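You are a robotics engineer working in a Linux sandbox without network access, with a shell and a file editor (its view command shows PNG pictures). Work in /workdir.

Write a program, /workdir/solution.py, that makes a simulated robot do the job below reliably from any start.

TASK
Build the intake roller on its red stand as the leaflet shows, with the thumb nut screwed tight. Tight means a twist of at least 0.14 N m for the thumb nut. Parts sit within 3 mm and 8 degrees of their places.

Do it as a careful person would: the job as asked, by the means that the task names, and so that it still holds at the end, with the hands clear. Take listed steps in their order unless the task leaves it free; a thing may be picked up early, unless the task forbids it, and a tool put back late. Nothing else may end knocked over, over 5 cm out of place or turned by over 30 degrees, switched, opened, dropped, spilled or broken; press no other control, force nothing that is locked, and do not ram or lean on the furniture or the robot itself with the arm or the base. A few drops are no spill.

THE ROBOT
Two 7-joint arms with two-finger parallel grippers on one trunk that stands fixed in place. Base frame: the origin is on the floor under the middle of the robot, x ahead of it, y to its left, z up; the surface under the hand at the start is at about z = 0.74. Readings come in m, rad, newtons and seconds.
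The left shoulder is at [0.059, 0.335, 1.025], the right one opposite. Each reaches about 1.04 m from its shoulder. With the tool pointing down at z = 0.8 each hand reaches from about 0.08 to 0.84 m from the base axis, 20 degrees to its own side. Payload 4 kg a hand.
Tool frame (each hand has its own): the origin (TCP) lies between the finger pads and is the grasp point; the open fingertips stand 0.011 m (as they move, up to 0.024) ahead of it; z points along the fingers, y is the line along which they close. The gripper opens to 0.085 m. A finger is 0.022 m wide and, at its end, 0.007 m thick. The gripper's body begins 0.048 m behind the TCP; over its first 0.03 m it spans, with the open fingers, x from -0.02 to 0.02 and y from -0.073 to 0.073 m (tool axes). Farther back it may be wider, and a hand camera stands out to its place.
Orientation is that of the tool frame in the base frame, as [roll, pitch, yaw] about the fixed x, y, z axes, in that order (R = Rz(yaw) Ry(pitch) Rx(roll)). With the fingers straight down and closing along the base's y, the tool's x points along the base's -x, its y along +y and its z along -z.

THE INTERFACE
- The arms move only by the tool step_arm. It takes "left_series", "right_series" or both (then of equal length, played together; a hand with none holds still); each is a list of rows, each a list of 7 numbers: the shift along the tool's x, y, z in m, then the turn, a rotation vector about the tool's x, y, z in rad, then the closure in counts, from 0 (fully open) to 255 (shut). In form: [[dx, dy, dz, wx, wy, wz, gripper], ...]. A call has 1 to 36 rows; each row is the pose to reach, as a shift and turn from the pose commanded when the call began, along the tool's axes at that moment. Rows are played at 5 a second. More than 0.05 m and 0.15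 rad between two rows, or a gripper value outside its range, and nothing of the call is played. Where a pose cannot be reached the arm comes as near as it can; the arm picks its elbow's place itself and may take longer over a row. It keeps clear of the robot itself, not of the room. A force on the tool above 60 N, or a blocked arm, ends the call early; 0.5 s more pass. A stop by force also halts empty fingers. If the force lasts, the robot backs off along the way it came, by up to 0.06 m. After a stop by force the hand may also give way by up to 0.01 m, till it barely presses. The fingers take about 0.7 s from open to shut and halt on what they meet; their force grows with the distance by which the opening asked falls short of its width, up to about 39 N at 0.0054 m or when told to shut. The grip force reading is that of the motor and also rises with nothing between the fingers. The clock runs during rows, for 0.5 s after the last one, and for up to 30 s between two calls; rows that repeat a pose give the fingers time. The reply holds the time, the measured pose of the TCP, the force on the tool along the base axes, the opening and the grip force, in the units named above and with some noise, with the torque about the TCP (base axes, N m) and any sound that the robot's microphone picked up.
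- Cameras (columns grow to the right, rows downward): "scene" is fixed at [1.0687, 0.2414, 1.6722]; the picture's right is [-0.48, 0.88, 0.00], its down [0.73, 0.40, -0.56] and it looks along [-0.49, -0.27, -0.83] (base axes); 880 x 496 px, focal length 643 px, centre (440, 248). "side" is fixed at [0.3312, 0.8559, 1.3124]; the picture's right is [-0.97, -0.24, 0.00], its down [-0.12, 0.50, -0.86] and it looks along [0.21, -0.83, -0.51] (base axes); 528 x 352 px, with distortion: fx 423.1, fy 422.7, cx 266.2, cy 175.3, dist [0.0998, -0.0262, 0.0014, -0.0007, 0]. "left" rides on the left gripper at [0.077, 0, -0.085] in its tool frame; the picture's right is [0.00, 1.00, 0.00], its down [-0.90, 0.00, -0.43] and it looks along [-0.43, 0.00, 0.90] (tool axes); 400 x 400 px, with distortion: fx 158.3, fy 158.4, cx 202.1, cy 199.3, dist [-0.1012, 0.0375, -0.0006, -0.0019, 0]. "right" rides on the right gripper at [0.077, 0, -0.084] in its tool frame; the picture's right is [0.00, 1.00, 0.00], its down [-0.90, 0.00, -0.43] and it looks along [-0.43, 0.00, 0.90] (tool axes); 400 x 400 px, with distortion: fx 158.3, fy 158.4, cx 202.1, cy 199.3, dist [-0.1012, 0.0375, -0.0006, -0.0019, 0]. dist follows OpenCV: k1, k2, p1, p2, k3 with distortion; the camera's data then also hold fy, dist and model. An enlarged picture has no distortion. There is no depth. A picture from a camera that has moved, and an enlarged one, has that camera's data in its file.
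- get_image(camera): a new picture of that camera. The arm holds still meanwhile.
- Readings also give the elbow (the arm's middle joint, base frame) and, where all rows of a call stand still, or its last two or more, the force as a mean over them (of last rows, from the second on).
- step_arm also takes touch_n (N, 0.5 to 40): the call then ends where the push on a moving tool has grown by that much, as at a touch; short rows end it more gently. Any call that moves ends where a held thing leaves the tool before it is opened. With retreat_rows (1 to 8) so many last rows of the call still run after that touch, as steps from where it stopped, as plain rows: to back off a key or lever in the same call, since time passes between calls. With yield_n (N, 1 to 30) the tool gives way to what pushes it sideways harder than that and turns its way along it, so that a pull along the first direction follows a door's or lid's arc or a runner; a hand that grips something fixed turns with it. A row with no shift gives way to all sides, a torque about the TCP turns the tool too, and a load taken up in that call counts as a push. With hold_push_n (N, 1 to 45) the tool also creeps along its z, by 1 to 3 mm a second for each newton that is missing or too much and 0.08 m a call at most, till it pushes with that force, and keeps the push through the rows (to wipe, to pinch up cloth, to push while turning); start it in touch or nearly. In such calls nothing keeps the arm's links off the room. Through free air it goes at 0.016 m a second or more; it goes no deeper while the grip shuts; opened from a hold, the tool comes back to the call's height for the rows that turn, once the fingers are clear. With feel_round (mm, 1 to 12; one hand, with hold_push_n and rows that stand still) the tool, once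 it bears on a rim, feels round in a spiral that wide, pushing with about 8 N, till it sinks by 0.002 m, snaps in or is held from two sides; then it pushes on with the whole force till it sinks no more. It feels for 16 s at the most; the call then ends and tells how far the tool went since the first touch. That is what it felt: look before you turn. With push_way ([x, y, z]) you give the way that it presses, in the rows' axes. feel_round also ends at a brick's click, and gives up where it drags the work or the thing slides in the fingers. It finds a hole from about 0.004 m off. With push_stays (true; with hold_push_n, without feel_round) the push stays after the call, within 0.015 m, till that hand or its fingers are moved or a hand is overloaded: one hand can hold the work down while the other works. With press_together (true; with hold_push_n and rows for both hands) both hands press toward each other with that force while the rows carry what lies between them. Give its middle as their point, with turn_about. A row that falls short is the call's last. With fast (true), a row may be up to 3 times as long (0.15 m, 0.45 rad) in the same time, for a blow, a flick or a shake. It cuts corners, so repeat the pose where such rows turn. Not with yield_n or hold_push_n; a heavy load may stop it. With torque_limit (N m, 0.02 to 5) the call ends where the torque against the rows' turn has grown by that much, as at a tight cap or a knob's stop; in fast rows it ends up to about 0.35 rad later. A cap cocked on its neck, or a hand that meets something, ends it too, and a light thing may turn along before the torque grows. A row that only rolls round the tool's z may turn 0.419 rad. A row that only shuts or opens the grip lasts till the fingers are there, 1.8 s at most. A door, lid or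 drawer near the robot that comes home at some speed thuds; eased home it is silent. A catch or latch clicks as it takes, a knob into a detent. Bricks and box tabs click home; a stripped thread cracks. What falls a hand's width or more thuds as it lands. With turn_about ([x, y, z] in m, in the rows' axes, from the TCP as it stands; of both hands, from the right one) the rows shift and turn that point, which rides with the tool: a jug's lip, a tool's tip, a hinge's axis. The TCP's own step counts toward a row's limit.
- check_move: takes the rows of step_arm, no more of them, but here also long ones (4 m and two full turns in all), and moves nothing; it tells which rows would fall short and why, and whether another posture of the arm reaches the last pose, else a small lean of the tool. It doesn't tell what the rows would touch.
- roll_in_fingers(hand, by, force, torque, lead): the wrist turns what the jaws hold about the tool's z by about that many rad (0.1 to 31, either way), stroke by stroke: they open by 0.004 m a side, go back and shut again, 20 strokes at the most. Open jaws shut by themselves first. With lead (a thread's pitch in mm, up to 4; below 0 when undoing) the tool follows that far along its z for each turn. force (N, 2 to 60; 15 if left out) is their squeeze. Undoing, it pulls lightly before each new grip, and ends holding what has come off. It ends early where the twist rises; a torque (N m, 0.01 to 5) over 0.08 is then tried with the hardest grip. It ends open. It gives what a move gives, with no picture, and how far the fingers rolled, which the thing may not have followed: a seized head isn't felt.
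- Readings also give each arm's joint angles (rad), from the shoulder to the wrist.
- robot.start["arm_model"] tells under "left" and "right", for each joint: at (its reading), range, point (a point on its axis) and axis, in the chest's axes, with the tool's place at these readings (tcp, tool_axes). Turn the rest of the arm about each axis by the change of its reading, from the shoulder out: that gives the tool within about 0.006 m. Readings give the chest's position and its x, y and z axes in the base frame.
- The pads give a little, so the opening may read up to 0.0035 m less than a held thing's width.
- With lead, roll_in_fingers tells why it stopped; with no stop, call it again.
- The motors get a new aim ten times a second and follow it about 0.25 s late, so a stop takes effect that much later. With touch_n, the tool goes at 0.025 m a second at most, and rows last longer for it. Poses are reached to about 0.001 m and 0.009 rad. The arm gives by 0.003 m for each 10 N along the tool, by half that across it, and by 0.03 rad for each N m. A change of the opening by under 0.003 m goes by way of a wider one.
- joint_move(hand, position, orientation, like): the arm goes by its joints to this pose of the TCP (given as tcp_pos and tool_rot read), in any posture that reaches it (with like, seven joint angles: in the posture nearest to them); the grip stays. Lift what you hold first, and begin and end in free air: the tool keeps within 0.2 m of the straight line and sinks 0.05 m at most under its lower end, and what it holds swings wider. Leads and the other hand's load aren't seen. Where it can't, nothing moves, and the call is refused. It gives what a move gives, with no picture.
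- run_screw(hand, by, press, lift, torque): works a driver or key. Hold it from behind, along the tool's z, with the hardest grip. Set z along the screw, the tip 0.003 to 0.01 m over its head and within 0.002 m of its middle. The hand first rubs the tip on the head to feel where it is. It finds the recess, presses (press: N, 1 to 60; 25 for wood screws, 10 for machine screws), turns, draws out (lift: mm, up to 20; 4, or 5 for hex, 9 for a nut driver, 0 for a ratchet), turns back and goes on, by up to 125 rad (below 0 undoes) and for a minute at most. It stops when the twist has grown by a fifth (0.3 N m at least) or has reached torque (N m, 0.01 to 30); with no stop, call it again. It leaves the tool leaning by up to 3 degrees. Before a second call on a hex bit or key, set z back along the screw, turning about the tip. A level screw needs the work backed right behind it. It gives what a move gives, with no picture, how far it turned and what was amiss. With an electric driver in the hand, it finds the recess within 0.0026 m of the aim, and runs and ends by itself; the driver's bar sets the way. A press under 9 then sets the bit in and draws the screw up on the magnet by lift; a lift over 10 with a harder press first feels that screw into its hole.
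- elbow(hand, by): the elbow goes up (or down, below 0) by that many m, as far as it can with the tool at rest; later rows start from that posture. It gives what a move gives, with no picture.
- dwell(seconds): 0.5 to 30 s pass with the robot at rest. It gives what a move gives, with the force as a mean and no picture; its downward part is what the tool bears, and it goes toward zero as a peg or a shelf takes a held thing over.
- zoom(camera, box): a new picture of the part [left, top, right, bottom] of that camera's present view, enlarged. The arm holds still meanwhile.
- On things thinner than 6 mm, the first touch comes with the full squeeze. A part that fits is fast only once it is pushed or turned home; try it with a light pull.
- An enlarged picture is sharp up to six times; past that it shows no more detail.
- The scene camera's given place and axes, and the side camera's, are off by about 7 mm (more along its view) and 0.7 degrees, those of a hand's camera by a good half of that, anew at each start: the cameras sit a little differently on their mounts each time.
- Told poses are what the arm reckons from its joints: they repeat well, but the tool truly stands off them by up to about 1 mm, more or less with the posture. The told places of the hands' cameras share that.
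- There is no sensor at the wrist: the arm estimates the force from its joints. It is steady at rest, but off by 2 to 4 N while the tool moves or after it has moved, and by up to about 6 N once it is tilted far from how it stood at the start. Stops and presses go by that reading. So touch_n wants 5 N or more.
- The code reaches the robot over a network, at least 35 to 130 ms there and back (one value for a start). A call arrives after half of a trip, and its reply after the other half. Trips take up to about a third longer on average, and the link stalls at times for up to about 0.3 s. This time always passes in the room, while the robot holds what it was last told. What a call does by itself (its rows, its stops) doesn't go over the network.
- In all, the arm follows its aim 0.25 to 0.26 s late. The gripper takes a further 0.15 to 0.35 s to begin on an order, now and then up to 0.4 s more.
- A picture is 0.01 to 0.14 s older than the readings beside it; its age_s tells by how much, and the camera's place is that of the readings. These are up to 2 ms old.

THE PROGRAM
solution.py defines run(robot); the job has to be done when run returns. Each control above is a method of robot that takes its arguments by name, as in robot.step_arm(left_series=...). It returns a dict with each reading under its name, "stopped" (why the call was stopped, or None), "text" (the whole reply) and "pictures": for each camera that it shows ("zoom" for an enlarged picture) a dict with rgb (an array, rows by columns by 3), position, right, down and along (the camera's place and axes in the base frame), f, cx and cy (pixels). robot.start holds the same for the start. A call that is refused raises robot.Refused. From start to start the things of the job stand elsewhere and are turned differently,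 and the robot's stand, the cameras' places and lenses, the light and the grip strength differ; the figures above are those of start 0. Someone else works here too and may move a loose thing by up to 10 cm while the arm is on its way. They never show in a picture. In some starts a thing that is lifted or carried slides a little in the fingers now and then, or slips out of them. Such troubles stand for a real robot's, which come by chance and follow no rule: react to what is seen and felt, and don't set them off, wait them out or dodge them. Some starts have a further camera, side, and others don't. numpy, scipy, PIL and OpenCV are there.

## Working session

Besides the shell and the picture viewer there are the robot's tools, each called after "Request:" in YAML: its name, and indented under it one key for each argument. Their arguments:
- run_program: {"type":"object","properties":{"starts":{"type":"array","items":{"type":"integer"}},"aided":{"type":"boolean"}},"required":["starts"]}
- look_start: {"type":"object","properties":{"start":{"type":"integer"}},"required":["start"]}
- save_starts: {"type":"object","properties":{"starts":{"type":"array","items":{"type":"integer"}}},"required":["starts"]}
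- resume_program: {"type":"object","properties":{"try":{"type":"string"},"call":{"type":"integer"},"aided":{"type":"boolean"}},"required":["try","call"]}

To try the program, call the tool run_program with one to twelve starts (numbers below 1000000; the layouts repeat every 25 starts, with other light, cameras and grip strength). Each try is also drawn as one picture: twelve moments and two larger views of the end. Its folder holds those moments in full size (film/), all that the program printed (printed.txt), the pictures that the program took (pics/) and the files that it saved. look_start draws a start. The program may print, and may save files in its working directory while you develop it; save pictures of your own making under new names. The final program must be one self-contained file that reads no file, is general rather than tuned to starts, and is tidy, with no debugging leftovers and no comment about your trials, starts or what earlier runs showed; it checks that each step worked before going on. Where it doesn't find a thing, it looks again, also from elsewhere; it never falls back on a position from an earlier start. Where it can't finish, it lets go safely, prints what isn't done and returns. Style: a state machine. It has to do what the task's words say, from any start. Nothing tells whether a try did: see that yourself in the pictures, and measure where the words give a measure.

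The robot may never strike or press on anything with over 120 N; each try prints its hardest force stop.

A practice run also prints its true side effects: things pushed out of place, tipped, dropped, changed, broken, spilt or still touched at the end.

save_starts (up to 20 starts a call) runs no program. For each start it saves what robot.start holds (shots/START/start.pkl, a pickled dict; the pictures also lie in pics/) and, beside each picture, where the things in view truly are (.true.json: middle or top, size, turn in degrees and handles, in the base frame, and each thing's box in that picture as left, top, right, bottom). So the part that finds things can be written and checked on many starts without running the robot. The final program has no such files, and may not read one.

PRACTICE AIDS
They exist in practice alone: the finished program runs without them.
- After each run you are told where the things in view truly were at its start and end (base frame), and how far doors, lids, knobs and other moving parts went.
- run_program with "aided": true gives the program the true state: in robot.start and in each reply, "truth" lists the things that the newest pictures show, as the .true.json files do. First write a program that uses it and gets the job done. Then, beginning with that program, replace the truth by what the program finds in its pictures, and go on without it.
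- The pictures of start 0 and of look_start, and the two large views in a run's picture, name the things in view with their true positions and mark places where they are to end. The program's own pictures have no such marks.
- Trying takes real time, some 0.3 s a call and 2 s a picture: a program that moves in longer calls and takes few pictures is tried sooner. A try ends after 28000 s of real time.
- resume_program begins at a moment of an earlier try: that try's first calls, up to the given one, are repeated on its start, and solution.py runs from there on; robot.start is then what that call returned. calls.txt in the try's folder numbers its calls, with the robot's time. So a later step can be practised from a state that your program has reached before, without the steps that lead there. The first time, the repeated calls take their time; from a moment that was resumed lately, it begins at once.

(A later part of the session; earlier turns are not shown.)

```bash
cd /workdir && cat src/30_view.py src/40_figures.py src/45_fit.py
```

```text
# ---------------------------------------------------------------------------- pictures

TINTS = {"red": (0.72, 0.04), "green": (-0.84, -0.55), "orange": (0.65, -0.75), "yellow": (0.15, -1.09),
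         "blue": (-0.45, 0.68), "maroon": (0.45, -0.02)}       # log(R/G), log(B/G) against grey


def chroma(rgb):
    return np.log(rgb[..., ::2] + 8.0) - np.log(rgb[..., 1:2] + 8.0)


def grey_of(rgb):
    """A camera's colour cast, from a wide picture of the grey table."""
    tints = chroma(rgb[rgb.min(-1) > 60])
    grey = np.median(tints, 0)
    for radius in (0.2, 0.1, 0.05):
        near = np.linalg.norm(tints - grey, axis=1)
        grey = np.median(tints[near <= max(radius, near.min())], 0)
    return grey


def ramp(values, low, high):
    return np.clip((values - low) / (high - low), 0, 1)


def camera_pose(picture):
    axes = np.column_stack([picture["right"], picture["down"], picture["along"]])
    return pose(picture["position"], Rotation.from_matrix(axes).as_matrix())


def sample(image, pixels):
    pixels = np.asarray(pixels, np.float32)
    values = cv2.remap(image, pixels.reshape(len(pixels), -1, 2), None, cv2.INTER_LINEAR,
                       borderMode=cv2.BORDER_REPLICATE)
    return values.reshape(*pixels.shape[:-1], *image.shape[2:])


class View:
    """An enlarged picture from a hand's camera."""

    def __init__(self, picture, arm, subject):
        self.arm, self.tool, self.subject, self.maps = arm, arm.pose, subject, {}
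        self.focal, self.centre = picture["f"], np.array([picture["cx"], picture["cy"]]) - 0.5
        self.rgb = cv2.GaussianBlur(picture["rgb"].astype(np.float32), (0, 0), 0.8)
        self.tone = np.sqrt(self.rgb + 4) / 8
        self.size = np.array(self.rgb.shape[1::-1])

    @property
    def pose(self):
        return self.tool @ self.arm.camera

    @property
    def eye(self):
        return self.pose[:3, 3]

    def likeness(self, colour):
        """From 0 to 1, for each pixel: how much it looks like a colour."""
        if colour not in self.maps:
            tints = chroma(self.rgb) - self.arm.grey
            depth = np.linalg.norm(tints, axis=-1)
            if colour in TINTS:
                share = tints @ TINTS[colour] / np.linalg.norm(TINTS[colour])
                like = (ramp(share / np.linalg.norm(TINTS[colour]), 0.45, 0.65)
                        * ramp(share / (depth + 1e-6), np.cos(20 * DEG), np.cos(13 * DEG)))
            else:
                small = cv2.resize(self.rgb.mean(-1), None, fx=0.25, fy=0.25, interpolation=cv2.INTER_AREA)
                window = int(np.clip(0.009 * self.scale(self.subject), 2, 49)) * 2 + 1
                around = cv2.resize(cv2.medianBlur(small.astype(np.uint8), window), tuple(self.size))
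                lighter = np.log(self.rgb.mean(-1) + 8) - np.log(around + 8.0)
                like = ramp(lighter, 0.03, 0.15) if colour == "white" else ramp(-lighter, 0.3, 0.5)
                like = like * ramp(depth, 0.22, 0.12)
            self.maps[colour] = like.astype(np.float32)
        return self.maps[colour]

    def project(self, points):
        local = carry(inverse(self.pose), points)
        return self.centre + self.focal * local[..., :2] / np.maximum(local[..., 2:], 1e-3)

    def shows(self, pixels, border=2):
        return ((pixels > border) & (pixels < self.size - 1 - border)).all(-1)

    def scale(self, point):
        """Pixels per metre at a point."""
        return self.focal / carry(inverse(self.pose), point)[..., 2]

    def on_level(self, pixels, height):
        """Where the rays through pixels meet a level plane."""
        flat = (np.asarray(pixels) - self.centre) / self.focal
        rays = np.concatenate([flat, np.ones_like(flat[..., :1])], -1) @ self.pose[:3, :3].T
        return self.eye + rays * (height - self.eye[2]) / np.minimum(rays[..., 2:], -1e-3)


# ---------------------------------------------------------------------------- how things look

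def ring(radius, height):
    """Edge samples are rows of (point, direction)."""
    points = circle(radius, height, int(np.clip(radius / 0.0003, 16, 60)))
    return np.hstack([points, unit(np.cross(Z, points))])


def stroke(a, b, spacing=0.002):
    count = max(1, round(np.linalg.norm(b - a) / spacing))
    points = a + (np.arange(count)[:, None] + 0.5) / count * (b - a)
    return np.hstack([points, np.tile(unit(b - a), (count, 1))])


def polygon(corners, spacing=0.002):
    return np.vstack([stroke(a, b, spacing) for a, b in zip(corners, np.roll(corners, -1, 0))])


def repeated(edges, count):
    return np.vstack([(edges.reshape(-1, 3) @ turn(angle * Z)).reshape(-1, 6)
                      for angle in np.arange(count) * 2 * np.pi / count])


def on_both_ends(edges):
    return np.vstack([edges, edges * [1, 1, -1, 1, 1, -1]])


@dataclass
class Figure:
    tubes: list             # (inner radius, outer radius, low, high): what is solid
    round_edges: np.ndarray
    spun_edges: np.ndarray  # those that move when the thing turns about its axis
    period: float
    colour: str
    painted: np.ndarray     # points that have this colour

    @property
    def grain(self):
        """The size of the detail that a search goes by."""
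        return np.clip(self.tubes[0][1] / 32, 0.0004, 0.0008) if self.tubes[0][0] else 0.0008

    def sees(self, points, eye):
        """Which points are not hidden by the thing itself from an eye in its own frame."""
        way, seen = eye - points, np.ones(len(points), bool)
        rise = np.where(abs(way[:, 2]) < 1e-9, 1e-9, way[:, 2])
        nearest = -(points * way)[:, :2].sum(1) / np.maximum((way[:, :2] ** 2).sum(1), 1e-12)
        for inner, outer, low, high in self.tubes:
            ends = np.clip((np.array([[low + SKIN], [high - SKIN]]) - points[:, 2]) / rise, 0, 1)
            first, last = np.sort(ends, 0)
            off_axis = [np.linalg.norm((points + share[:, None] * way)[:, :2], axis=1)
                        for share in (np.clip(nearest, first, last), first, last)]
            seen &= (first == last) | (off_axis[0] > outer - SKIN) | (np.maximum(*off_axis[1:]) < inner + SKIN)
        return seen

    def edges(self, eye, spun=True):
        pieces = [self.round_edges, self.spun_edges if spun else self.spun_edges[:0]]
        distance, bearing = np.hypot(*eye[:2]), np.arctan2(eye[1], eye[0])
        for _, outer, low, high in self.tubes:
            if distance > 2 * outer and (outer != FLATS / 2 or not spun):
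                for side in (-1, 1):
                    foot = circle(outer, 0, 1, bearing + side * np.arccos(outer / distance))[0]
                    pieces.append(stroke(foot + (low + 0.001) * Z, foot + (high - 0.001) * Z,
                                         max(0.002, (high - low) / 30)))
        edges = np.vstack(pieces)
        return edges[self.sees(edges[:, :3], eye)]


def disc_figure(kind, colour, painted, rings, bevel, pattern=()):
    end = kind.height / 2
    rims = [ring(kind.radius, end - bevel), *(ring(radius, end - sunk) for radius, sunk in rings)]
    spun = [polygon(circle(BORE, end, 6)) if kind.hexagonal else np.zeros((0, 6)), *pattern]
    return Figure([(BORE, kind.radius, bevel - end, end - bevel)], on_both_ends(np.vstack(rims)),
                  on_both_ends(np.vstack(spun)), SIXTH, colour,
                  np.vstack([circle(painted, -end, 24), circle(painted, end, 24),
                             circle(kind.radius, 0, 0 if kind in (BEARING, PULLEY) else 48)]))


def wheel_figure(kind, colour):
    window = [(-2.8, 12.1), (2.8, 12.1), (7.6, 19.2), (2.7, 20.7), (-2.7, 20.7), (-7.6, 19.2)]
    window = polygon(np.array([(x, y, 10) for x, y in window]) / 1000, 0.004)
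    return disc_figure(kind, colour, 0.0235, [(0.0103, 0)], 0.0008, [repeated(window, 6)])


def nut_figure():
    lobe = [circle(radius, 0, 1, angle * DEG)[0]
            for angle, radius in ((-15, 0.0113), (-4, 0.0129), (4, 0.0129), (15, 0.0113))]
    outline = repeated(np.vstack([stroke(a, b) for a, b in zip(lobe, lobe[1:])]), 12)
    return Figure([(0.0032, 0.0118, -0.004, 0.01), (0.0032, 0.0075, -0.01, -0.004)],
                  np.vstack([ring(0.0032, 0.01), ring(0.0032, -0.01), ring(0.0075, -0.0095)]),
                  np.vstack([outline + [0, 0, height, 0, 0, 0] for height in (-0.004, 0.01)]), 30 * DEG, "yellow",
                  np.vstack([circle(0.008, 0.01, 24), circle(0.012, 0.003, 24), circle(0.01, -0.004, 24)]))


def shaft_figure():
    corner, tip = circle(FLATS / 3 ** 0.5, 0, 1)[0], 0.0052
    ribs = repeated(stroke(corner - 0.105 * Z, corner + 0.091 * Z, 0.008), 6)
    ends = [polygon(circle(radius, height, 6)) for radius, height in
            ((corner[0], -0.1055), (tip, -0.11), (corner[0], 0.0915), (tip, SHOULDER))]
    return Figure([(0, FLATS / 2, -0.1055, 0.0915), (0, COLLAR_RADIUS, COLLAR_FOOT, COLLAR_TOP),
                   (0, 0.003, SHOULDER, STUD_TIP), (0, 0.0045, -0.11, SHOULDER)],
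                  np.vstack([ring(COLLAR_RADIUS, COLLAR_FOOT + 0.0005), ring(COLLAR_RADIUS, COLLAR_TOP - 0.0005),
                             ring(0.003, STUD_TIP - 0.001)]),
                  np.vstack([ribs, *ends]), SIXTH, "black",
                  np.vstack([circle(COLLAR_RADIUS, COLLAR_MIDDLE, 24), circle(0.01, COLLAR_TOP, 24)]))


SKIN, BORE = 0.0001, 0.00745
FIGURES = {
    SHAFT: shaft_figure(),
    BEARING: disc_figure(BEARING, "red", 0.0105, [(0.00935, 0), (0.0123, 0)], 0.0007),
    PULLEY: disc_figure(PULLEY, "blue", 0.015, [], 0.0002),
    GREEN: wheel_figure(GREEN, "green"),
    ORANGE: wheel_figure(ORANGE, "orange"),
    SHORT: disc_figure(SHORT, "white", 0.009, [(0.00755, 0.0006)], 0.0005),
    LONG: disc_figure(LONG, "black", 0.009, [(0.00755, 0.0006)], 0.0005),
    NUT: nut_figure(),
    HUB: Figure([(BORE, HUB.radius, -0.011, 0)], ring(HUB.radius, 0), polygon(circle(BORE, 0, 6, 30 * DEG)),
                SIXTH, "maroon", circle(0.026, -0.011, 24)),
}


# ---------------------------------------------------------------------------- fitting edges

EDGE_CONTRAST = 0.025       # the step in tone, per pixel, that counts as half an edge


def projected_edges(view, figure, frame, spun=True):
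    """A figure's visible edge samples: their points, pixels and unit normals in the picture."""
    edges = figure.edges(carry(inverse(frame), view.eye), spun)
    pixels, ahead = view.project(carry(frame, [edges[:, :3], edges[:, :3] + 1e-4 * edges[:, 3:]]))
    way = (ahead - pixels) / (1e-4 * view.scale(frame[:3, 3]))
    keep = (np.linalg.norm(way, axis=1) > 0.2) & view.shows(pixels)
    return edges[keep, :3], pixels[keep], unit(way[keep, ::-1] * [1, -1])


def edge_strength(view, pixels, normals, offsets):
    """From 0 to 1: how much of an edge, running the right way, lies at offsets along the normals."""
    line = pixels[:, None] + offsets[:, None] * normals[:, None]
    steps = [np.linalg.norm(sample(view.tone, line + way[:, None]) - sample(view.tone, line - way[:, None]), axis=-1) / 2
             for way in (normals, normals[:, ::-1] * [1, -1])]
    return np.maximum(steps[0] - 0.8 * steps[1], 0)


class Match:
    """Pairs a figure's edge samples with the edges found near them in a view."""

    def __init__(self, view, figure, frame, reach, spun=True):
        self.view = view
        self.points, self.pixels, self.normals = projected_edges(view, figure, frame, spun)
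        self.reach = max(reach * view.scale(frame[:3, 3]), 1.5)
        offsets = np.linspace(-1.5, 1.5, 31) * self.reach
        strength = edge_strength(view, self.pixels, self.normals, offsets) if len(self.pixels) else np.zeros((0, 31))
        peaks = (strength > np.roll(strength, 1, 1)) & (strength >= np.roll(strength, -1, 1))
        peaks[:, [0, -1]] = False
        quality = peaks * strength / (strength + EDGE_CONTRAST) * np.exp(-0.5 * (offsets / self.reach) ** 2)
        best = quality.argmax(1)
        self.quality = quality.max(1)
        self.found = self.pixels + offsets[best, None] * self.normals

    def misfit(self, frame):
        gaps = ((self.view.project(carry(frame, self.points)) - self.found) * self.normals).sum(1)
        return self.quality * gaps / np.sqrt(np.hypot(1, 2 * gaps / self.reach))


def nudged(frame, change):
    """A pose shifted and turned about its own origin, along the base's axes."""
    return pose(frame[:3, 3] + change[:3], turn(change[3:]) @ frame[:3, :3])


def refine(view, figure, frame, prior, reaches, spun=True):
    """The pose that best fits the edges in a view; `prior` gives further misfits of a pose."""
    ray = unit(frame[:3, 3] - view.eye)
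    for reach in reaches:
        match = Match(view, figure, frame, reach, spun)

        def misfit(change):
            moved = nudged(frame, change)
            caution = np.r_[change[:3] @ ray * 100, change[3:]] * (reach / 0.0004) ** 3 * 2
            return np.concatenate([match.misfit(moved), prior(moved), caution, change[:3]])

        frame = nudged(frame, least_squares(misfit, np.zeros(6), x_scale=1e-3, method="lm", max_nfev=30).x)
    return frame


def agreement(view, figure, frame):
    """From 0 to 1: how well the view bears out the edges of a figure at a pose."""
    match = Match(view, figure, frame, 0.0004)
    crowd = (cdist(match.pixels, match.pixels) < 0.0015 * view.scale(frame[:3, 3])).sum(1)
    return (match.quality / crowd).sum() / max((1 / crowd).sum(), 10)


def painted_pixels(view, figure, frame):
    points = figure.painted[figure.sees(figure.painted, carry(inverse(frame), view.eye))]
    pixels = view.project(carry(frame, points))
    return pixels[view.shows(pixels)]


def colouring(view, figure, frame):
    """From 0 to 1: how well the view bears out the colour of a figure at a pose."""
    pixels = painted_pixels(view, figure, frame)
    return sample(view.likeness(figure.colour), pixels).mean() if len(pixels) else 0.0


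def best_spin(view, figure, frame):
    spins = [frame @ spin(angle) for angle in np.arange(-0.5, 0.5, 1 / 15) * figure.period]
    return max(spins, key=lambda turned: agreement(view, figure, turned))


def search(view, figure, guesses, reach, spun):
    """Slides each guessed pose across the view by up to `reach`; gives the poses, best first."""
    scale = view.scale(guesses[0][:3, 3])
    shrink = max(1.0, figure.grain * scale)
    span = int(reach * scale / shrink) + 1

    def shrunk(image):
        return cv2.resize(image, None, fx=1 / shrink, fy=1 / shrink, interpolation=cv2.INTER_AREA)

    gradient = np.stack([cv2.Sobel(shrunk(view.tone), -1, *order) / 8 for order in ((1, 0), (0, 1))], -1)
    steps = np.array([np.linalg.norm(gradient @ way[:2], axis=-1) for way in circle(1, 0, 16)[:8]])
    steps = np.maximum(steps - 0.8 * np.roll(steps, 4, 0), 0)
    maps = [*(steps / (steps + 2 * EDGE_CONTRAST)), shrunk(view.likeness(figure.colour))]
    maps = [np.pad(cv2.GaussianBlur(layer.astype(np.float32), (0, 0), 0.7), span + 1) for layer in maps]

    def mean_of(pixels, layers):
        total = np.zeros((2 * span + 1, 2 * span + 1), np.float32)
        for (column, row), layer in zip(((pixels + 0.5) / shrink + 1).astype(int), layers):
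            total += maps[layer][row:row + 2 * span + 1, column:column + 2 * span + 1]
        return total / max(len(pixels), 12)

    results = []
    for guess in guesses:
        _, pixels, normals = projected_edges(view, figure, guess, spun)
        ways = np.round(np.arctan2(normals[:, 1], normals[:, 0]) * 8 / np.pi).astype(int) % 8
        total = mean_of(pixels, ways) + 0.3 * mean_of(painted_pixels(view, figure, guess), itertools.repeat(8))
        row, column = np.unravel_index(total.argmax(), total.shape)
        middle = view.project(guess[:3, 3]) + shrink * (np.array([column, row]) - span)
        results.append((total.max(), pose(view.on_level(middle, guess[2, 3]), guess[:3, :3])))
    return [frame for _, frame in sorted(results, key=lambda result: -result[0])]


@dataclass
class Fit:
    pose: np.ndarray
    edges: float
    colour: float

    @property
    def score(self):
        return self.edges + 0.2 * self.colour


def locate(view, kind, guesses, reach, prior=lambda frame: []):
    """The best fit of a kind of thing within `reach` of the guessed poses."""
    figure, spun, fits = FIGURES[kind], kind in (SHAFT, NUT), []
    for _ in range(2):
        for frame in search(view, figure, guesses, reach, spun)[:4]:
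            frame = refine(view, figure, frame, prior, (2 * figure.grain, figure.grain, figure.grain), spun)
            if len(figure.spun_edges):
                frame = best_spin(view, figure, frame)
            frame = refine(view, figure, frame, prior, (figure.grain, 0.0004, 0.0004))
            fits.append(Fit(frame, agreement(view, figure, frame), colouring(view, figure, frame)))
        best = max(fits, key=lambda fit: fit.score)
        swing, reach = 0.002 / max(kind.radius, kind.height / 2), 0.003
        guesses = [nudged(best.pose, np.r_[0, 0, rise, best.pose[:3, :3] @ way]) for rise in (-0.003, 0, 0.003)
                   for way in (np.zeros(3), *circle(swing / 2, 0, 6), *circle(swing, 0, 6, 30 * DEG))]
    return best


def upright(frame):
    return 300 * frame[:2, 2]


def sight_hub(view, guess):
    """The hub's pose as one view has it, or None."""
    guesses = [shifted(guess, rise * Z) for rise in np.arange(-4, 5) * 0.0035]
    fit = locate(view, HUB, guesses, 0.025, upright)
    return twin(HUB, fit.pose, guess) if fit.edges > 0.62 and fit.colour > 0.3 else None


def calibrate(sightings, hub):
    """Sets each camera's mount error so that all (view, hub pose) sightings agree; gives the hub."""
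    arms = list({view.arm: None for view, _ in sightings})
    in_camera = [inverse(view.pose) @ seen for view, seen in sightings]

    def placed(change):
        return nudged(hub, np.r_[change[:3], 0, 0, change[3]])

    def misfit(change):
        errors = change[4:].reshape(-1, 6)
        for arm, error in zip(arms, errors):
            arm.mount_error = nudged(np.eye(4), error)
        gaps = []
        for (view, _), seen in zip(sightings, in_camera):
            true = inverse(view.pose) @ placed(change)
            across = (seen[:3, 3] / seen[2, 3] * true[2, 3] - true[:3, 3])[:2] / 0.0004
            along = (seen - true)[2, 3] / (0.04 * true[2, 3] ** 2)
            gaps += [*across, along, (inverse(true) @ seen)[1, 0] / (0.025 * true[2, 3])]
        return np.concatenate([gaps,
                               (errors / np.repeat([0.003, 0.005], 3)).ravel(),
                               [(placed(change)[2, 3] - TABLE_BELOW_HUB - TABLE_GUESS) / 0.0005]])

    change = least_squares(misfit, np.zeros(4 + 6 * len(arms)), x_scale=1e-3, loss="soft_l1").x
    misfit(change)
    return placed(change)
```

```bash
cd /workdir && cat src/50_world.py src/55_find.py
```

```text
# ---------------------------------------------------------------------------- the bench

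def box_distance(points, low, high):
    out = np.maximum(np.array(low) - points, points - np.array(high))
    return np.linalg.norm(np.maximum(out, 0), axis=-1) + np.minimum(out.max(-1), 0)


def rod_distance(points, frame, radius, low, high):
    local = carry(inverse(frame), points)
    flat = np.stack([np.hypot(local[..., 0], local[..., 1]), local[..., 2]], -1)
    return box_distance(flat, (-1, low), (radius, high))


def ball_distance(points, balls):
    return np.min([np.linalg.norm(points - ball[:3], axis=-1) - ball[3] for ball in balls], axis=0)


def part_distance(points, thing):
    kind = thing.kind
    distance = rod_distance(points, thing.pose, kind.radius, -kind.height / 2, kind.height / 2)
    if kind is SHAFT:
        return np.minimum(distance, rod_distance(points, thing.pose, COLLAR_RADIUS, COLLAR_FOOT, COLLAR_TOP))
    return distance


class Bench:
    """What stands where. Board, cradle and leaflet are one set with the stand, and are placed
    from the stand's hub: x towards the leaflet, z up."""

    def __init__(self, hub, arms):
        self.hub, self.arms = hub, arms
        self.loose = []         # things that lie about
        self.built = []         # things on the stand, from the shaft up

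    @property
    def wanted(self):
        return LEAFLET_ORDER[len(self.built):]

    @property
    def shaft(self):
        """The seated shaft's pose."""
        return self.hub @ pose(-COLLAR_FOOT * Z) @ spin(30 * DEG)

    def seat(self, kind):
        """The pose in which the next part comes to rest on the stand."""
        if kind is SHAFT:
            return self.shaft
        stack = COLLAR_TOP + sum(thing.kind.height for thing in self.built[1:])
        return self.shaft @ pose(((SHOULDER + NUT_TRAVEL if kind is NUT else stack) + kind.height / 2) * Z)

    def level(self, point):
        """The height of the surface under a point."""
        local = carry(inverse(self.hub), point)[:2]
        if np.hypot(*local) < STAND_RADIUS:
            return self.hub[2, 3] - PLATE_BELOW_HUB
        on_board = box_distance(local, *BOARD) < 0.004
        return self.hub[2, 3] - (BOARD_BELOW_HUB if on_board else TABLE_BELOW_HUB)

    def from_ground(self, points):
        local = carry(inverse(self.hub), points)
        board = box_distance(local, (*BOARD[0], -1), (*BOARD[1], -BOARD_BELOW_HUB))
        plate = rod_distance(points, self.hub, STAND_RADIUS, -1, -PLATE_BELOW_HUB)
        return np.min([board, plate, local[..., 2] + TABLE_BELOW_HUB], axis=0)

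    def from_tall_things(self, points, arm):
        """Distance from the leaflet, the hub and what is built on it, and the other arm."""
        x, y, z = np.moveaxis(carry(inverse(self.hub), points), -1, 0)
        face = 0.5 * (z + TABLE_BELOW_HUB) - 0.866 * (x - 0.192)
        leaflet = np.max([face, 0.192 - x, abs(y) - 0.213, z - 0.228], axis=0)
        return np.min([leaflet, rod_distance(points, self.hub, HUB.radius, -1, 0),
                       *(part_distance(points, thing) for thing in self.built),
                       *(ball_distance(points, other.bulk) for other in self.arms if other is not arm)], axis=0)

    def from_things(self, points, arm, but=None):
        local = carry(inverse(self.hub), points)
        local[..., 1] = abs(local[..., 1])
        return np.min([self.from_tall_things(points, arm), box_distance(local, *CRADLE_BLOCK),
                       *(part_distance(points, thing) for thing in self.loose if thing is not but)], axis=0)

    def clearance(self, arm, poses, balls, but=None):
        """For each tool pose: how far the balls are from the ground, and from other things."""
        points = balls[:, :3] @ np.swapaxes(poses[..., :3, :3], -1, -2) + poses[..., None, :3, 3]
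        return np.array([self.from_ground(points) - balls[:, 3],
                         self.from_things(points, arm, but) - balls[:, 3]]).min(-1)

    def arm_clearance(self, arm, places):
        """How far the forearm is from the bench and the wrist from the trunk, for joint places."""
        elbow, wrist = places[..., 3, None, :], places[..., 5, None, :]
        forearm = wrist + np.linspace(0, 1, 6)[:, None] * (elbow - wrist)
        room = np.minimum(self.from_ground(forearm), self.from_things(forearm, arm)).min(-1) - 0.06
        return np.minimum(room, wrist[..., 0, 0] - 0.17)


# ---------------------------------------------------------------------------- finding parts

SCAN_ORDER = (GREEN, ORANGE, PULLEY, NUT, BEARING, SHAFT, LONG, SHORT)      # plainest colours first


def spots(view, colour, radius, level):
    """Places on a level where a roundish patch of a colour shows, the strongest first."""
    size = 0.85 * radius * view.scale(view.subject)
    patches = cv2.GaussianBlur(view.likeness(colour), (0, 0), size)
    xx, xy, yy = (cv2.Sobel(patches, -1, *order) / 4 for order in ((2, 0), (1, 1), (0, 2)))
    bulge = size ** 2 * (-(xx + yy) / 2 - np.hypot((xx - yy) / 2, xy))      # the lesser curvature
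    least = 0.02 if colour == "red" else 0.055                              # the red ring is thin
    peaks = (bulge > least) & (bulge == cv2.dilate(bulge, np.ones((2 * int(size) + 1,) * 2, np.uint8)))
    pixels = np.argwhere(peaks)[np.argsort(-bulge[peaks])][:, ::-1]
    return view.on_level(pixels[view.shows(pixels, size)], level)


def is_news(view, bench, place):
    """Whether the line of sight through a place comes down on the table past all that is known."""
    end = view.on_level(view.project(place), bench.hub[2, 3] - TABLE_BELOW_HUB)
    ray = np.linspace(end, view.eye, 120)[:-12]
    x, y, _ = carry(inverse(bench.hub), end)
    gaps = [bench.from_tall_things(ray, view.arm), *(part_distance(ray, thing) for thing in bench.loose),
            ball_distance(carry(inverse(view.tool), ray), hand_shape(view.arm.width)) - 0.004]
    return -0.37 < x < 0.33 and abs(y) < 0.575 and np.min(gaps) > 0.004


def resting_height(kind, lean):
    return kind.radius * np.sin(lean) + kind.height / 2 * abs(np.cos(lean))


def resting_poses(bench, kind, place):
    """The ways in which a small part may lie at a place."""
    levels = {bench.level(place + step) for step in circle(kind.radius + 0.01, 0, 8)}
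    leans = [(0, 1), (14, 6), (26, 10), (38, 12), (90, 18)] if len(levels) > 1 else [(0, 1), (90, 18)]
    poses = []
    for lean, count in leans + ([] if kind.reversible else [(90, -18), (180, 1)]):
        bearings = np.arange(abs(count)) * (np.pi if lean == 90 else 2 * np.pi) / count - np.pi / 18 * (count < 0)
        for bearing, level, twist in itertools.product(bearings, levels, (0, 10, 20) if kind is NUT else (0,)):
            axes = turn(bearing * Z) @ turn(lean * DEG * Y) @ turn((twist * DEG - bearing * (lean != 90)) * Z)
            poses.append(pose((*place[:2], level + resting_height(kind, lean * DEG)), axes))
    return poses


def shaft_poses(view, collar):
    """The ways in which the shaft may lie with its collar at a place: along the strongest lines."""
    ways = circle(1, 0, 720)
    across = np.cross(Z, ways)
    lines = collar + np.linspace(0.02, 0.17, 20)[:, None, None] * ways
    pixels = view.project(lines + np.linspace(-0.01, 0.01, 21)[:, None, None, None] * across)
    steps = np.diff(sample(view.tone, pixels), axis=0) * view.shows(pixels).all(0)[..., None]
    strength = np.linalg.norm(np.median(steps, axis=1), axis=-1).sum(0)
    return [pose(collar - COLLAR_MIDDLE * ways[i] + rise * Z, axes_along(ways[i], across[i]))
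            for i in np.argsort(-strength)[:12] for rise in (-0.004, 0.008)]


def steadied(view, frame, axis, level, doubt):
    """A fitted pose, set true to an expected axis and slid along the line of sight to an expected
    level, as far as it is within `doubt` (angle, height) of them."""
    axis = axis * np.sign(axis @ frame[:3, 2])
    if axis @ frame[:3, 2] > np.cos(doubt[0]):
        frame = pose(frame[:3, 3], axes_along(axis, frame[:3, 0]))
    gap, ray = level - frame[2, 3], frame[:3, 3] - view.eye
    return shifted(frame, ray * gap / ray[2]) if abs(gap) < doubt[1] else frame


def rested(view, bench, kind, frame):
    """A fitted pose, set down on the bench."""
    axis = frame[:3, 2]
    if kind is SHAFT:
        return pose(frame[:3, 3], axes_along(axis, np.cross(Z, axis)))
    ideal, doubt = (Z, kind.doubt) if abs(axis[2]) > 0.5 else (unit(axis * [1, 1, 0]), 20 * DEG)
    tipped = abs(ideal @ axis) < np.cos(doubt)
    foot = frame[:3, 3] + tipped * kind.radius * unit(axis[2] * axis - Z)
    level = bench.level(foot) + resting_height(kind, np.arccos((axis if tipped else ideal)[2]))
    return steadied(view, frame, ideal, level, (doubt, 0.06 * np.linalg.norm(foot - view.eye)))


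def examine(view, bench, kind, guesses, reach):
    """The thing of a kind that lies near the guessed poses, or None."""
    fit = locate(view, kind, guesses, reach)
    return Thing(kind, rested(view, bench, kind, fit.pose)) if fit.edges > 0.55 and fit.colour > 0.25 else None


def scan(arm, bench, point, half_size):
    """Adds the parts round a point that the bench does not have yet."""
    wide, level = arm.look(point, half_size), bench.hub[2, 3] - 0.02
    for kind in SCAN_ORDER:
        radius = COLLAR_RADIUS if kind is SHAFT else kind.radius
        for place in spots(wide, FIGURES[kind].colour, radius, level) if kind in bench.wanted else ():
            if not is_news(wide, bench, place):
                continue
            if kind is SHAFT:
                view = arm.look(place, 0.2)
                guesses = shaft_poses(view, place)
            else:
                view = arm.look(place, kind.radius + 0.035)
                guesses = resting_poses(bench, kind, place)
            thing = examine(view, bench, kind, guesses, 0.014)
            bench.loose += [thing] if thing else []


def sight_load(view, holder):
    """The pose of what an arm holds, or None. The pads keep it in the plane between them."""
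    kind, tool = holder.load.kind, holder.pose
    expected = tool @ holder.load.pose
    watched = view.arm is not holder

    def between_pads(frame):
        local = inverse(tool) @ frame
        return [5000 * watched * local[1, 3], 500 * local[1, 2]]

    swings = np.arange(-8, 9) * (1.5 if kind is SHAFT else 3) * DEG
    guesses = [tool @ pose(axes=turn(swing * Y)) @ holder.load.pose for swing in swings]
    fit = locate(view, kind, guesses, 0.012, between_pads)
    if fit.edges < 0.45:
        return None
    seen = twin(kind, fit.pose, expected)
    return seen if watched else steadied(view, seen, expected[:3, 2], expected[2, 3], (kind.doubt, 0.004))


def sight_shaft(view, bench):
    """The seated shaft's pose as a view of its top has it, or None."""
    def in_socket(frame):
        local = inverse(bench.shaft) @ frame
        return np.r_[10000 * (carry(local, COLLAR_FOOT * Z) - COLLAR_FOOT * Z), 300 * local[1, 0]]

    fit = locate(view, SHAFT, [bench.shaft], 0.006, in_socket)
    return twin(SHAFT, fit.pose, bench.shaft) if fit.edges > 0.3 else None


def sight_on_shaft(view, kind, seat, highest):
    """How far over its seat a part is seen on the shaft, or None."""
    def on_axis(frame):
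        local = inverse(seat) @ frame
        return np.r_[5000 * local[:2, 3], 500 * local[:2, 2]]

    guesses = [seat @ pose(rise * Z) for rise in np.arange(-0.008, highest + 0.008, 0.002)]
    fit = locate(view, kind, guesses, 0.002, on_axis)
    return fit.pose[2, 3] - seat[2, 3] if fit.edges > 0.4 and fit.colour > 0.2 else None
```

```bash
cd /workdir && cat src/60_plan.py
```

```text
# ---------------------------------------------------------------------------- planning

HEADINGS = np.arange(-180, 180, 15) * DEG
TRAVEL_MARGINS = np.array([0.04, 0.012])        # from the ground, from things
APPROACH, RETREAT, STAND_OFF = 0.045, 0.06, 0.04

# For each tilt of the hand against a part's axis: how far the pads' low corner stands past
# that axis, and the cost of such a hold.
HOLD_TILTS = {0: (-0.011, 1.0), 15: (-0.008, 0.8), 35: (-0.002, 0.5), 54: (0.003, 0.0),
              66: (0.004, 0.5), 78: (0.005, 0.7), 90: (0.0065, 0.7)}


def effort(arm, bench, tours):
    """A cost for each list of poses that the tool goes through from the arm's home: low for easy
    postures, infinite where the arm cannot go."""
    if not len(tours):
        return np.zeros(0)
    paths = [np.concatenate([arm.line(arm.home, stops[0], 14), arm.through([stops[0], *stops], count=3)[2:]])
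             for stops in tours]
    joints, slack, places = arm.linkage.follow(arm.home_joints, np.array(paths))
    room = bench.arm_clearance(arm, places[:, 13:]).min(1)
    cost = 4 * np.maximum(0.6 - slack, 0) + 0.15 * np.linalg.norm(joints - arm.home_joints, axis=1)
    return np.where((slack > 0.03) & (room > 0), cost + 15 * np.maximum(0.06 - room, 0), np.inf)


def route(arm, bench, stops):
    """A free way to the first of some poses, such that the arm can go on through the others,
    or None. A way that leaves the arm in the posture it would have from home comes first."""
    def exits(frame):
        back, over = 0.09 * backward(frame), max(bench.hub[2, 3] + 0.27 - frame[2, 3], 0.03) * Z
        steps = ([], [0.04 * Z], [0.1 * Z], [back], [back + 0.06 * Z], [over], [back / 2 + over],
                 [0.05 * Z, back + over])
        return [[shifted(frame, step) for step in way] for way in steps]

    def length(way):
        return np.linalg.norm(np.diff([stop[:3, 3] for stop in way], axis=0), axis=1).sum() + 0.03 * len(way)

    def is_free(way):
        fine = arm.through(way, shift=0.0125)
        return all((bench.clearance(arm, fine[part::4], balls).min(1) >= margins).all()
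                   for part in range(min(4, len(fine))))

    balls = arm.shape
    margins = np.minimum(TRAVEL_MARGINS, bench.clearance(arm, np.array([arm.goal, stops[0]]), balls).min(1) - 0.001)
    planned = arm.linkage.follow(arm.home_joints, arm.through([arm.home, *stops])[None])[0][0]
    second_best = None
    for between in ([], [arm.home]):
        ways = [[arm.goal, *out, *between, *back[::-1], stops[0]] for out in exits(arm.goal) for back in exits(stops[0])]
        for way in itertools.islice(filter(is_free, sorted(ways, key=length)), 8):
            path = arm.through(way)
            joints, slack, places = arm.linkage.follow(arm.joints, arm.through([*way, *stops[1:]])[None])
            if slack[0] > 0 and bench.arm_clearance(arm, places[0, len(path) // 4:]).min() > -0.01:
                if abs(joints[0] - planned).max() < 1.0:
                    return path
                second_best = path if second_best is None else second_best
    return second_best


def backward(tool):
    """The level direction in which a hand draws back."""
    return unit(np.cross(tool[:3, 1], Z))


def viewpoints(arm, bench, point, distance, tilt, bearing, headings):
    """Tool poses, best first, from which the camera has a free view of a point that lies
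    `bearing` off the tool's z, towards the fingers."""
    seen_at = arm.camera[:3, 3] + distance * np.array([-np.sin(bearing), 0, np.cos(bearing)])
    poses = np.array([pose(point - aim(heading, tilt) @ seen_at, aim(heading, tilt)) for heading in headings])
    sight = np.column_stack([np.linspace(arm.camera[:3, 3], seen_at, 12)[:-3], np.full(9, 0.005)])
    cost = effort(arm, bench, poses[:, None]) + 0.5 * np.arange(len(poses))
    cost += 3 * (bench.clearance(arm, poses, sight)[1] < 0)
    cost[(bench.clearance(arm, poses, hand_shape(OPEN_WIDTH)).T < TRAVEL_MARGINS).any(1)] = np.inf
    return [poses[i] for i in np.argsort(cost) if np.isfinite(cost[i])]


def hold(kind, tilt, lift):
    """The tool's pose in a part's frame, the pads' low corner `lift` over the part's lower end."""
    axes = aim(0, tilt * DEG)
    corner = np.array([HOLD_TILTS[tilt][0], 0, lift - kind.height / 2])
    return pose(corner - axes @ [-PAD_HALF, 0, fingertip(kind.width)], axes)


def holds(kind):
    """The ways to hold a part, as (cost, tool pose in its frame)."""
    if kind is SHAFT:
        return [(cost + more, hold(kind, tilt, lift)) for tilt, cost in ((90, 0), (78, 0.3))
                for lift, more in ((0.079, 0), (0.099, 0.3))]
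    best = np.clip(kind.height / 5, 0.002, 0.004)
    lifts = [lift for lift in (best, best + 0.002, best + 0.005, best + 0.01) if lift <= kind.height - 0.005]
    return [(cost + 2 * (lift - best) / (kind.height - lift), hold(kind, tilt, lift))
            for tilt, (_, cost) in HOLD_TILTS.items() for lift in lifts]


def way_in(grasp):
    """The poses by which a hand comes down to a grasp, in the plane of its pads."""
    up = unit(Z - grasp[2, 1] * grasp[:3, 1])
    return [shifted(grasp, share * APPROACH * up) for share in (1, 0.5, 0.25, 0)]


def way_on(bench, kind, tool, part):
    """For a tool that holds a part on its seat: the poses beside the shaft's top, over it,
    on the seat and drawn back."""
    top = bench.hub[2, 3] if kind is SHAFT else bench.shaft[2, 3] + STUD_TIP
    over = shifted(tool, (top + 0.006 - part[2, 3] + kind.height / 2) * Z)
    beside = shifted(over, 0.012 * Z if kind is SHAFT else STAND_OFF * backward(tool))
    return [beside, over, tool, tool @ pose(-RETREAT * Z)]


def release_width(kind):
    return kind.width + 0.012


@dataclass
class Plan:
    arm: Arm
    thing: Thing
    cost: float
    grasp: np.ndarray       # the tool's pose on the bench
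    opening: float
    hold: np.ndarray        # the part's pose in the tool frame
    seat: np.ndarray        # the part's pose on the stand


def room_on_shaft(arm, bench, kind, tours):
    """The hand's least clearance on each of some ways on to the shaft."""
    poses = np.concatenate([tours, np.linspace(tours[:, 1], tours[:, 2], 12, axis=1)[:, 1:-1]], 1)
    return np.min([bench.clearance(arm, poses, hand_shape(width)).min((0, 2))
                   for width in (kind.width, release_width(kind))], axis=0)


def placing_costs(arm, bench, kind, tool_in_part):
    """The cost of bringing a held part on to its seat, for each of the HEADINGS."""
    seat = bench.seat(kind)
    tours = np.array([way_on(bench, kind, seat @ spin(heading) @ tool_in_part, seat) for heading in HEADINGS])
    free = room_on_shaft(arm, bench, kind, tours) > 0.001
    costs = np.full(len(HEADINGS), np.inf)
    costs[free] = effort(arm, bench, tours[free])
    return costs


def grasps(arm, bench, thing, tool_in_part):
    """The free ways to take a thing with a given hold, as (cost, heading, tool pose, opening)."""
    kind, found = thing.kind, []
    for flip, heading in itertools.product([np.eye(4), FLIP][:1 + kind.reversible], HEADINGS):
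        grasp = thing.pose @ flip @ spin(heading) @ tool_in_part
        across_corners = abs(np.sin(3 * heading)) if kind is SHAFT else 0
        if grasp[2, 2] < -0.35 and abs(grasp[2, 1]) < 0.65 and grasp[2, 0] > -0.6:
            found.append((abs(grasp[2, 1]) + 3 * across_corners, heading, grasp))
    if not found:
        return []
    ways = np.array([way_in(grasp) for _, _, grasp in found])
    shut = bench.clearance(arm, ways[:, -1], hand_shape(kind.width), thing)
    results = []
    for gap, gap_cost in ((0.016, 0), (0.008, 0.5)):
        ground, things = np.minimum(shut, bench.clearance(arm, ways, hand_shape(kind.width + gap), thing).min(2))
        extra = gap_cost + 150 * np.maximum(0.008 - things, 0) + 500 * np.maximum(0.002 - ground, 0)
        results += [(cost + more, heading, grasp, kind.width + gap)
                    for (cost, heading, grasp), more, free in zip(found, extra, (ground > 0.0005) & (things > 0.002))
                    if free]
    return results


def plan_move(arm, bench, thing, bias):
    """The cheapest way for an arm to bring a thing on to the stand, or None. `bias` gives a
    further cost of a grasp."""
    kind, best = thing.kind, None
    for hold_cost, tool_in_part in sorted(holds(kind), key=lambda option: option[0]):
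        if best and hold_cost > best.cost - 0.3:
            break
        options = grasps(arm, bench, thing, tool_in_part)
        placing = placing_costs(arm, bench, kind, tool_in_part) if options else [np.inf]
        if not np.isfinite(min(placing)):
            continue
        reaching = effort(arm, bench, [way_in(grasp)[::3] for _, _, grasp, _ in options])
        for (cost, heading, grasp, opening), reach in zip(options, reaching):
            matching = np.where((abs(np.sin(3 * (HEADINGS - heading))) < 0.01) | (not kind.hexagonal), placing, np.inf)
            cost += hold_cost + reach + matching.min() + bias(grasp)
            if cost < (best.cost if best else np.inf):
                best = Plan(arm, thing, cost, grasp, opening, inverse(spin(heading) @ tool_in_part),
                            bench.seat(kind) @ spin(HEADINGS[matching.argmin()] - heading))
    return best


def plan_screwing(arms, bench, nut):
    """The arm and the grasp, as near to straight down as it reaches, for turning the nut."""
    for lean in np.arange(0, 6) * DEG:
        options = []
        for arm in arms:
            outward = unit((nut.place - arm.linkage.points[1]) * [1, 1, 0])
            grip = pose(nut.place, turn(lean * np.cross(outward, Z)))
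            tools = [grip @ spin(heading) @ hold(NUT, 0, 0.005) for heading in HEADINGS]
            costs = effort(arm, bench, [[tool @ pose(-0.015 * Z), tool] for tool in tools])
            options += [(cost, arm, tool) for cost, tool in zip(costs, tools) if np.isfinite(cost)]
        if options:
            return min(options, key=lambda option: option[0])[1:]
    raise Trouble("the thumb nut is out of reach")
```

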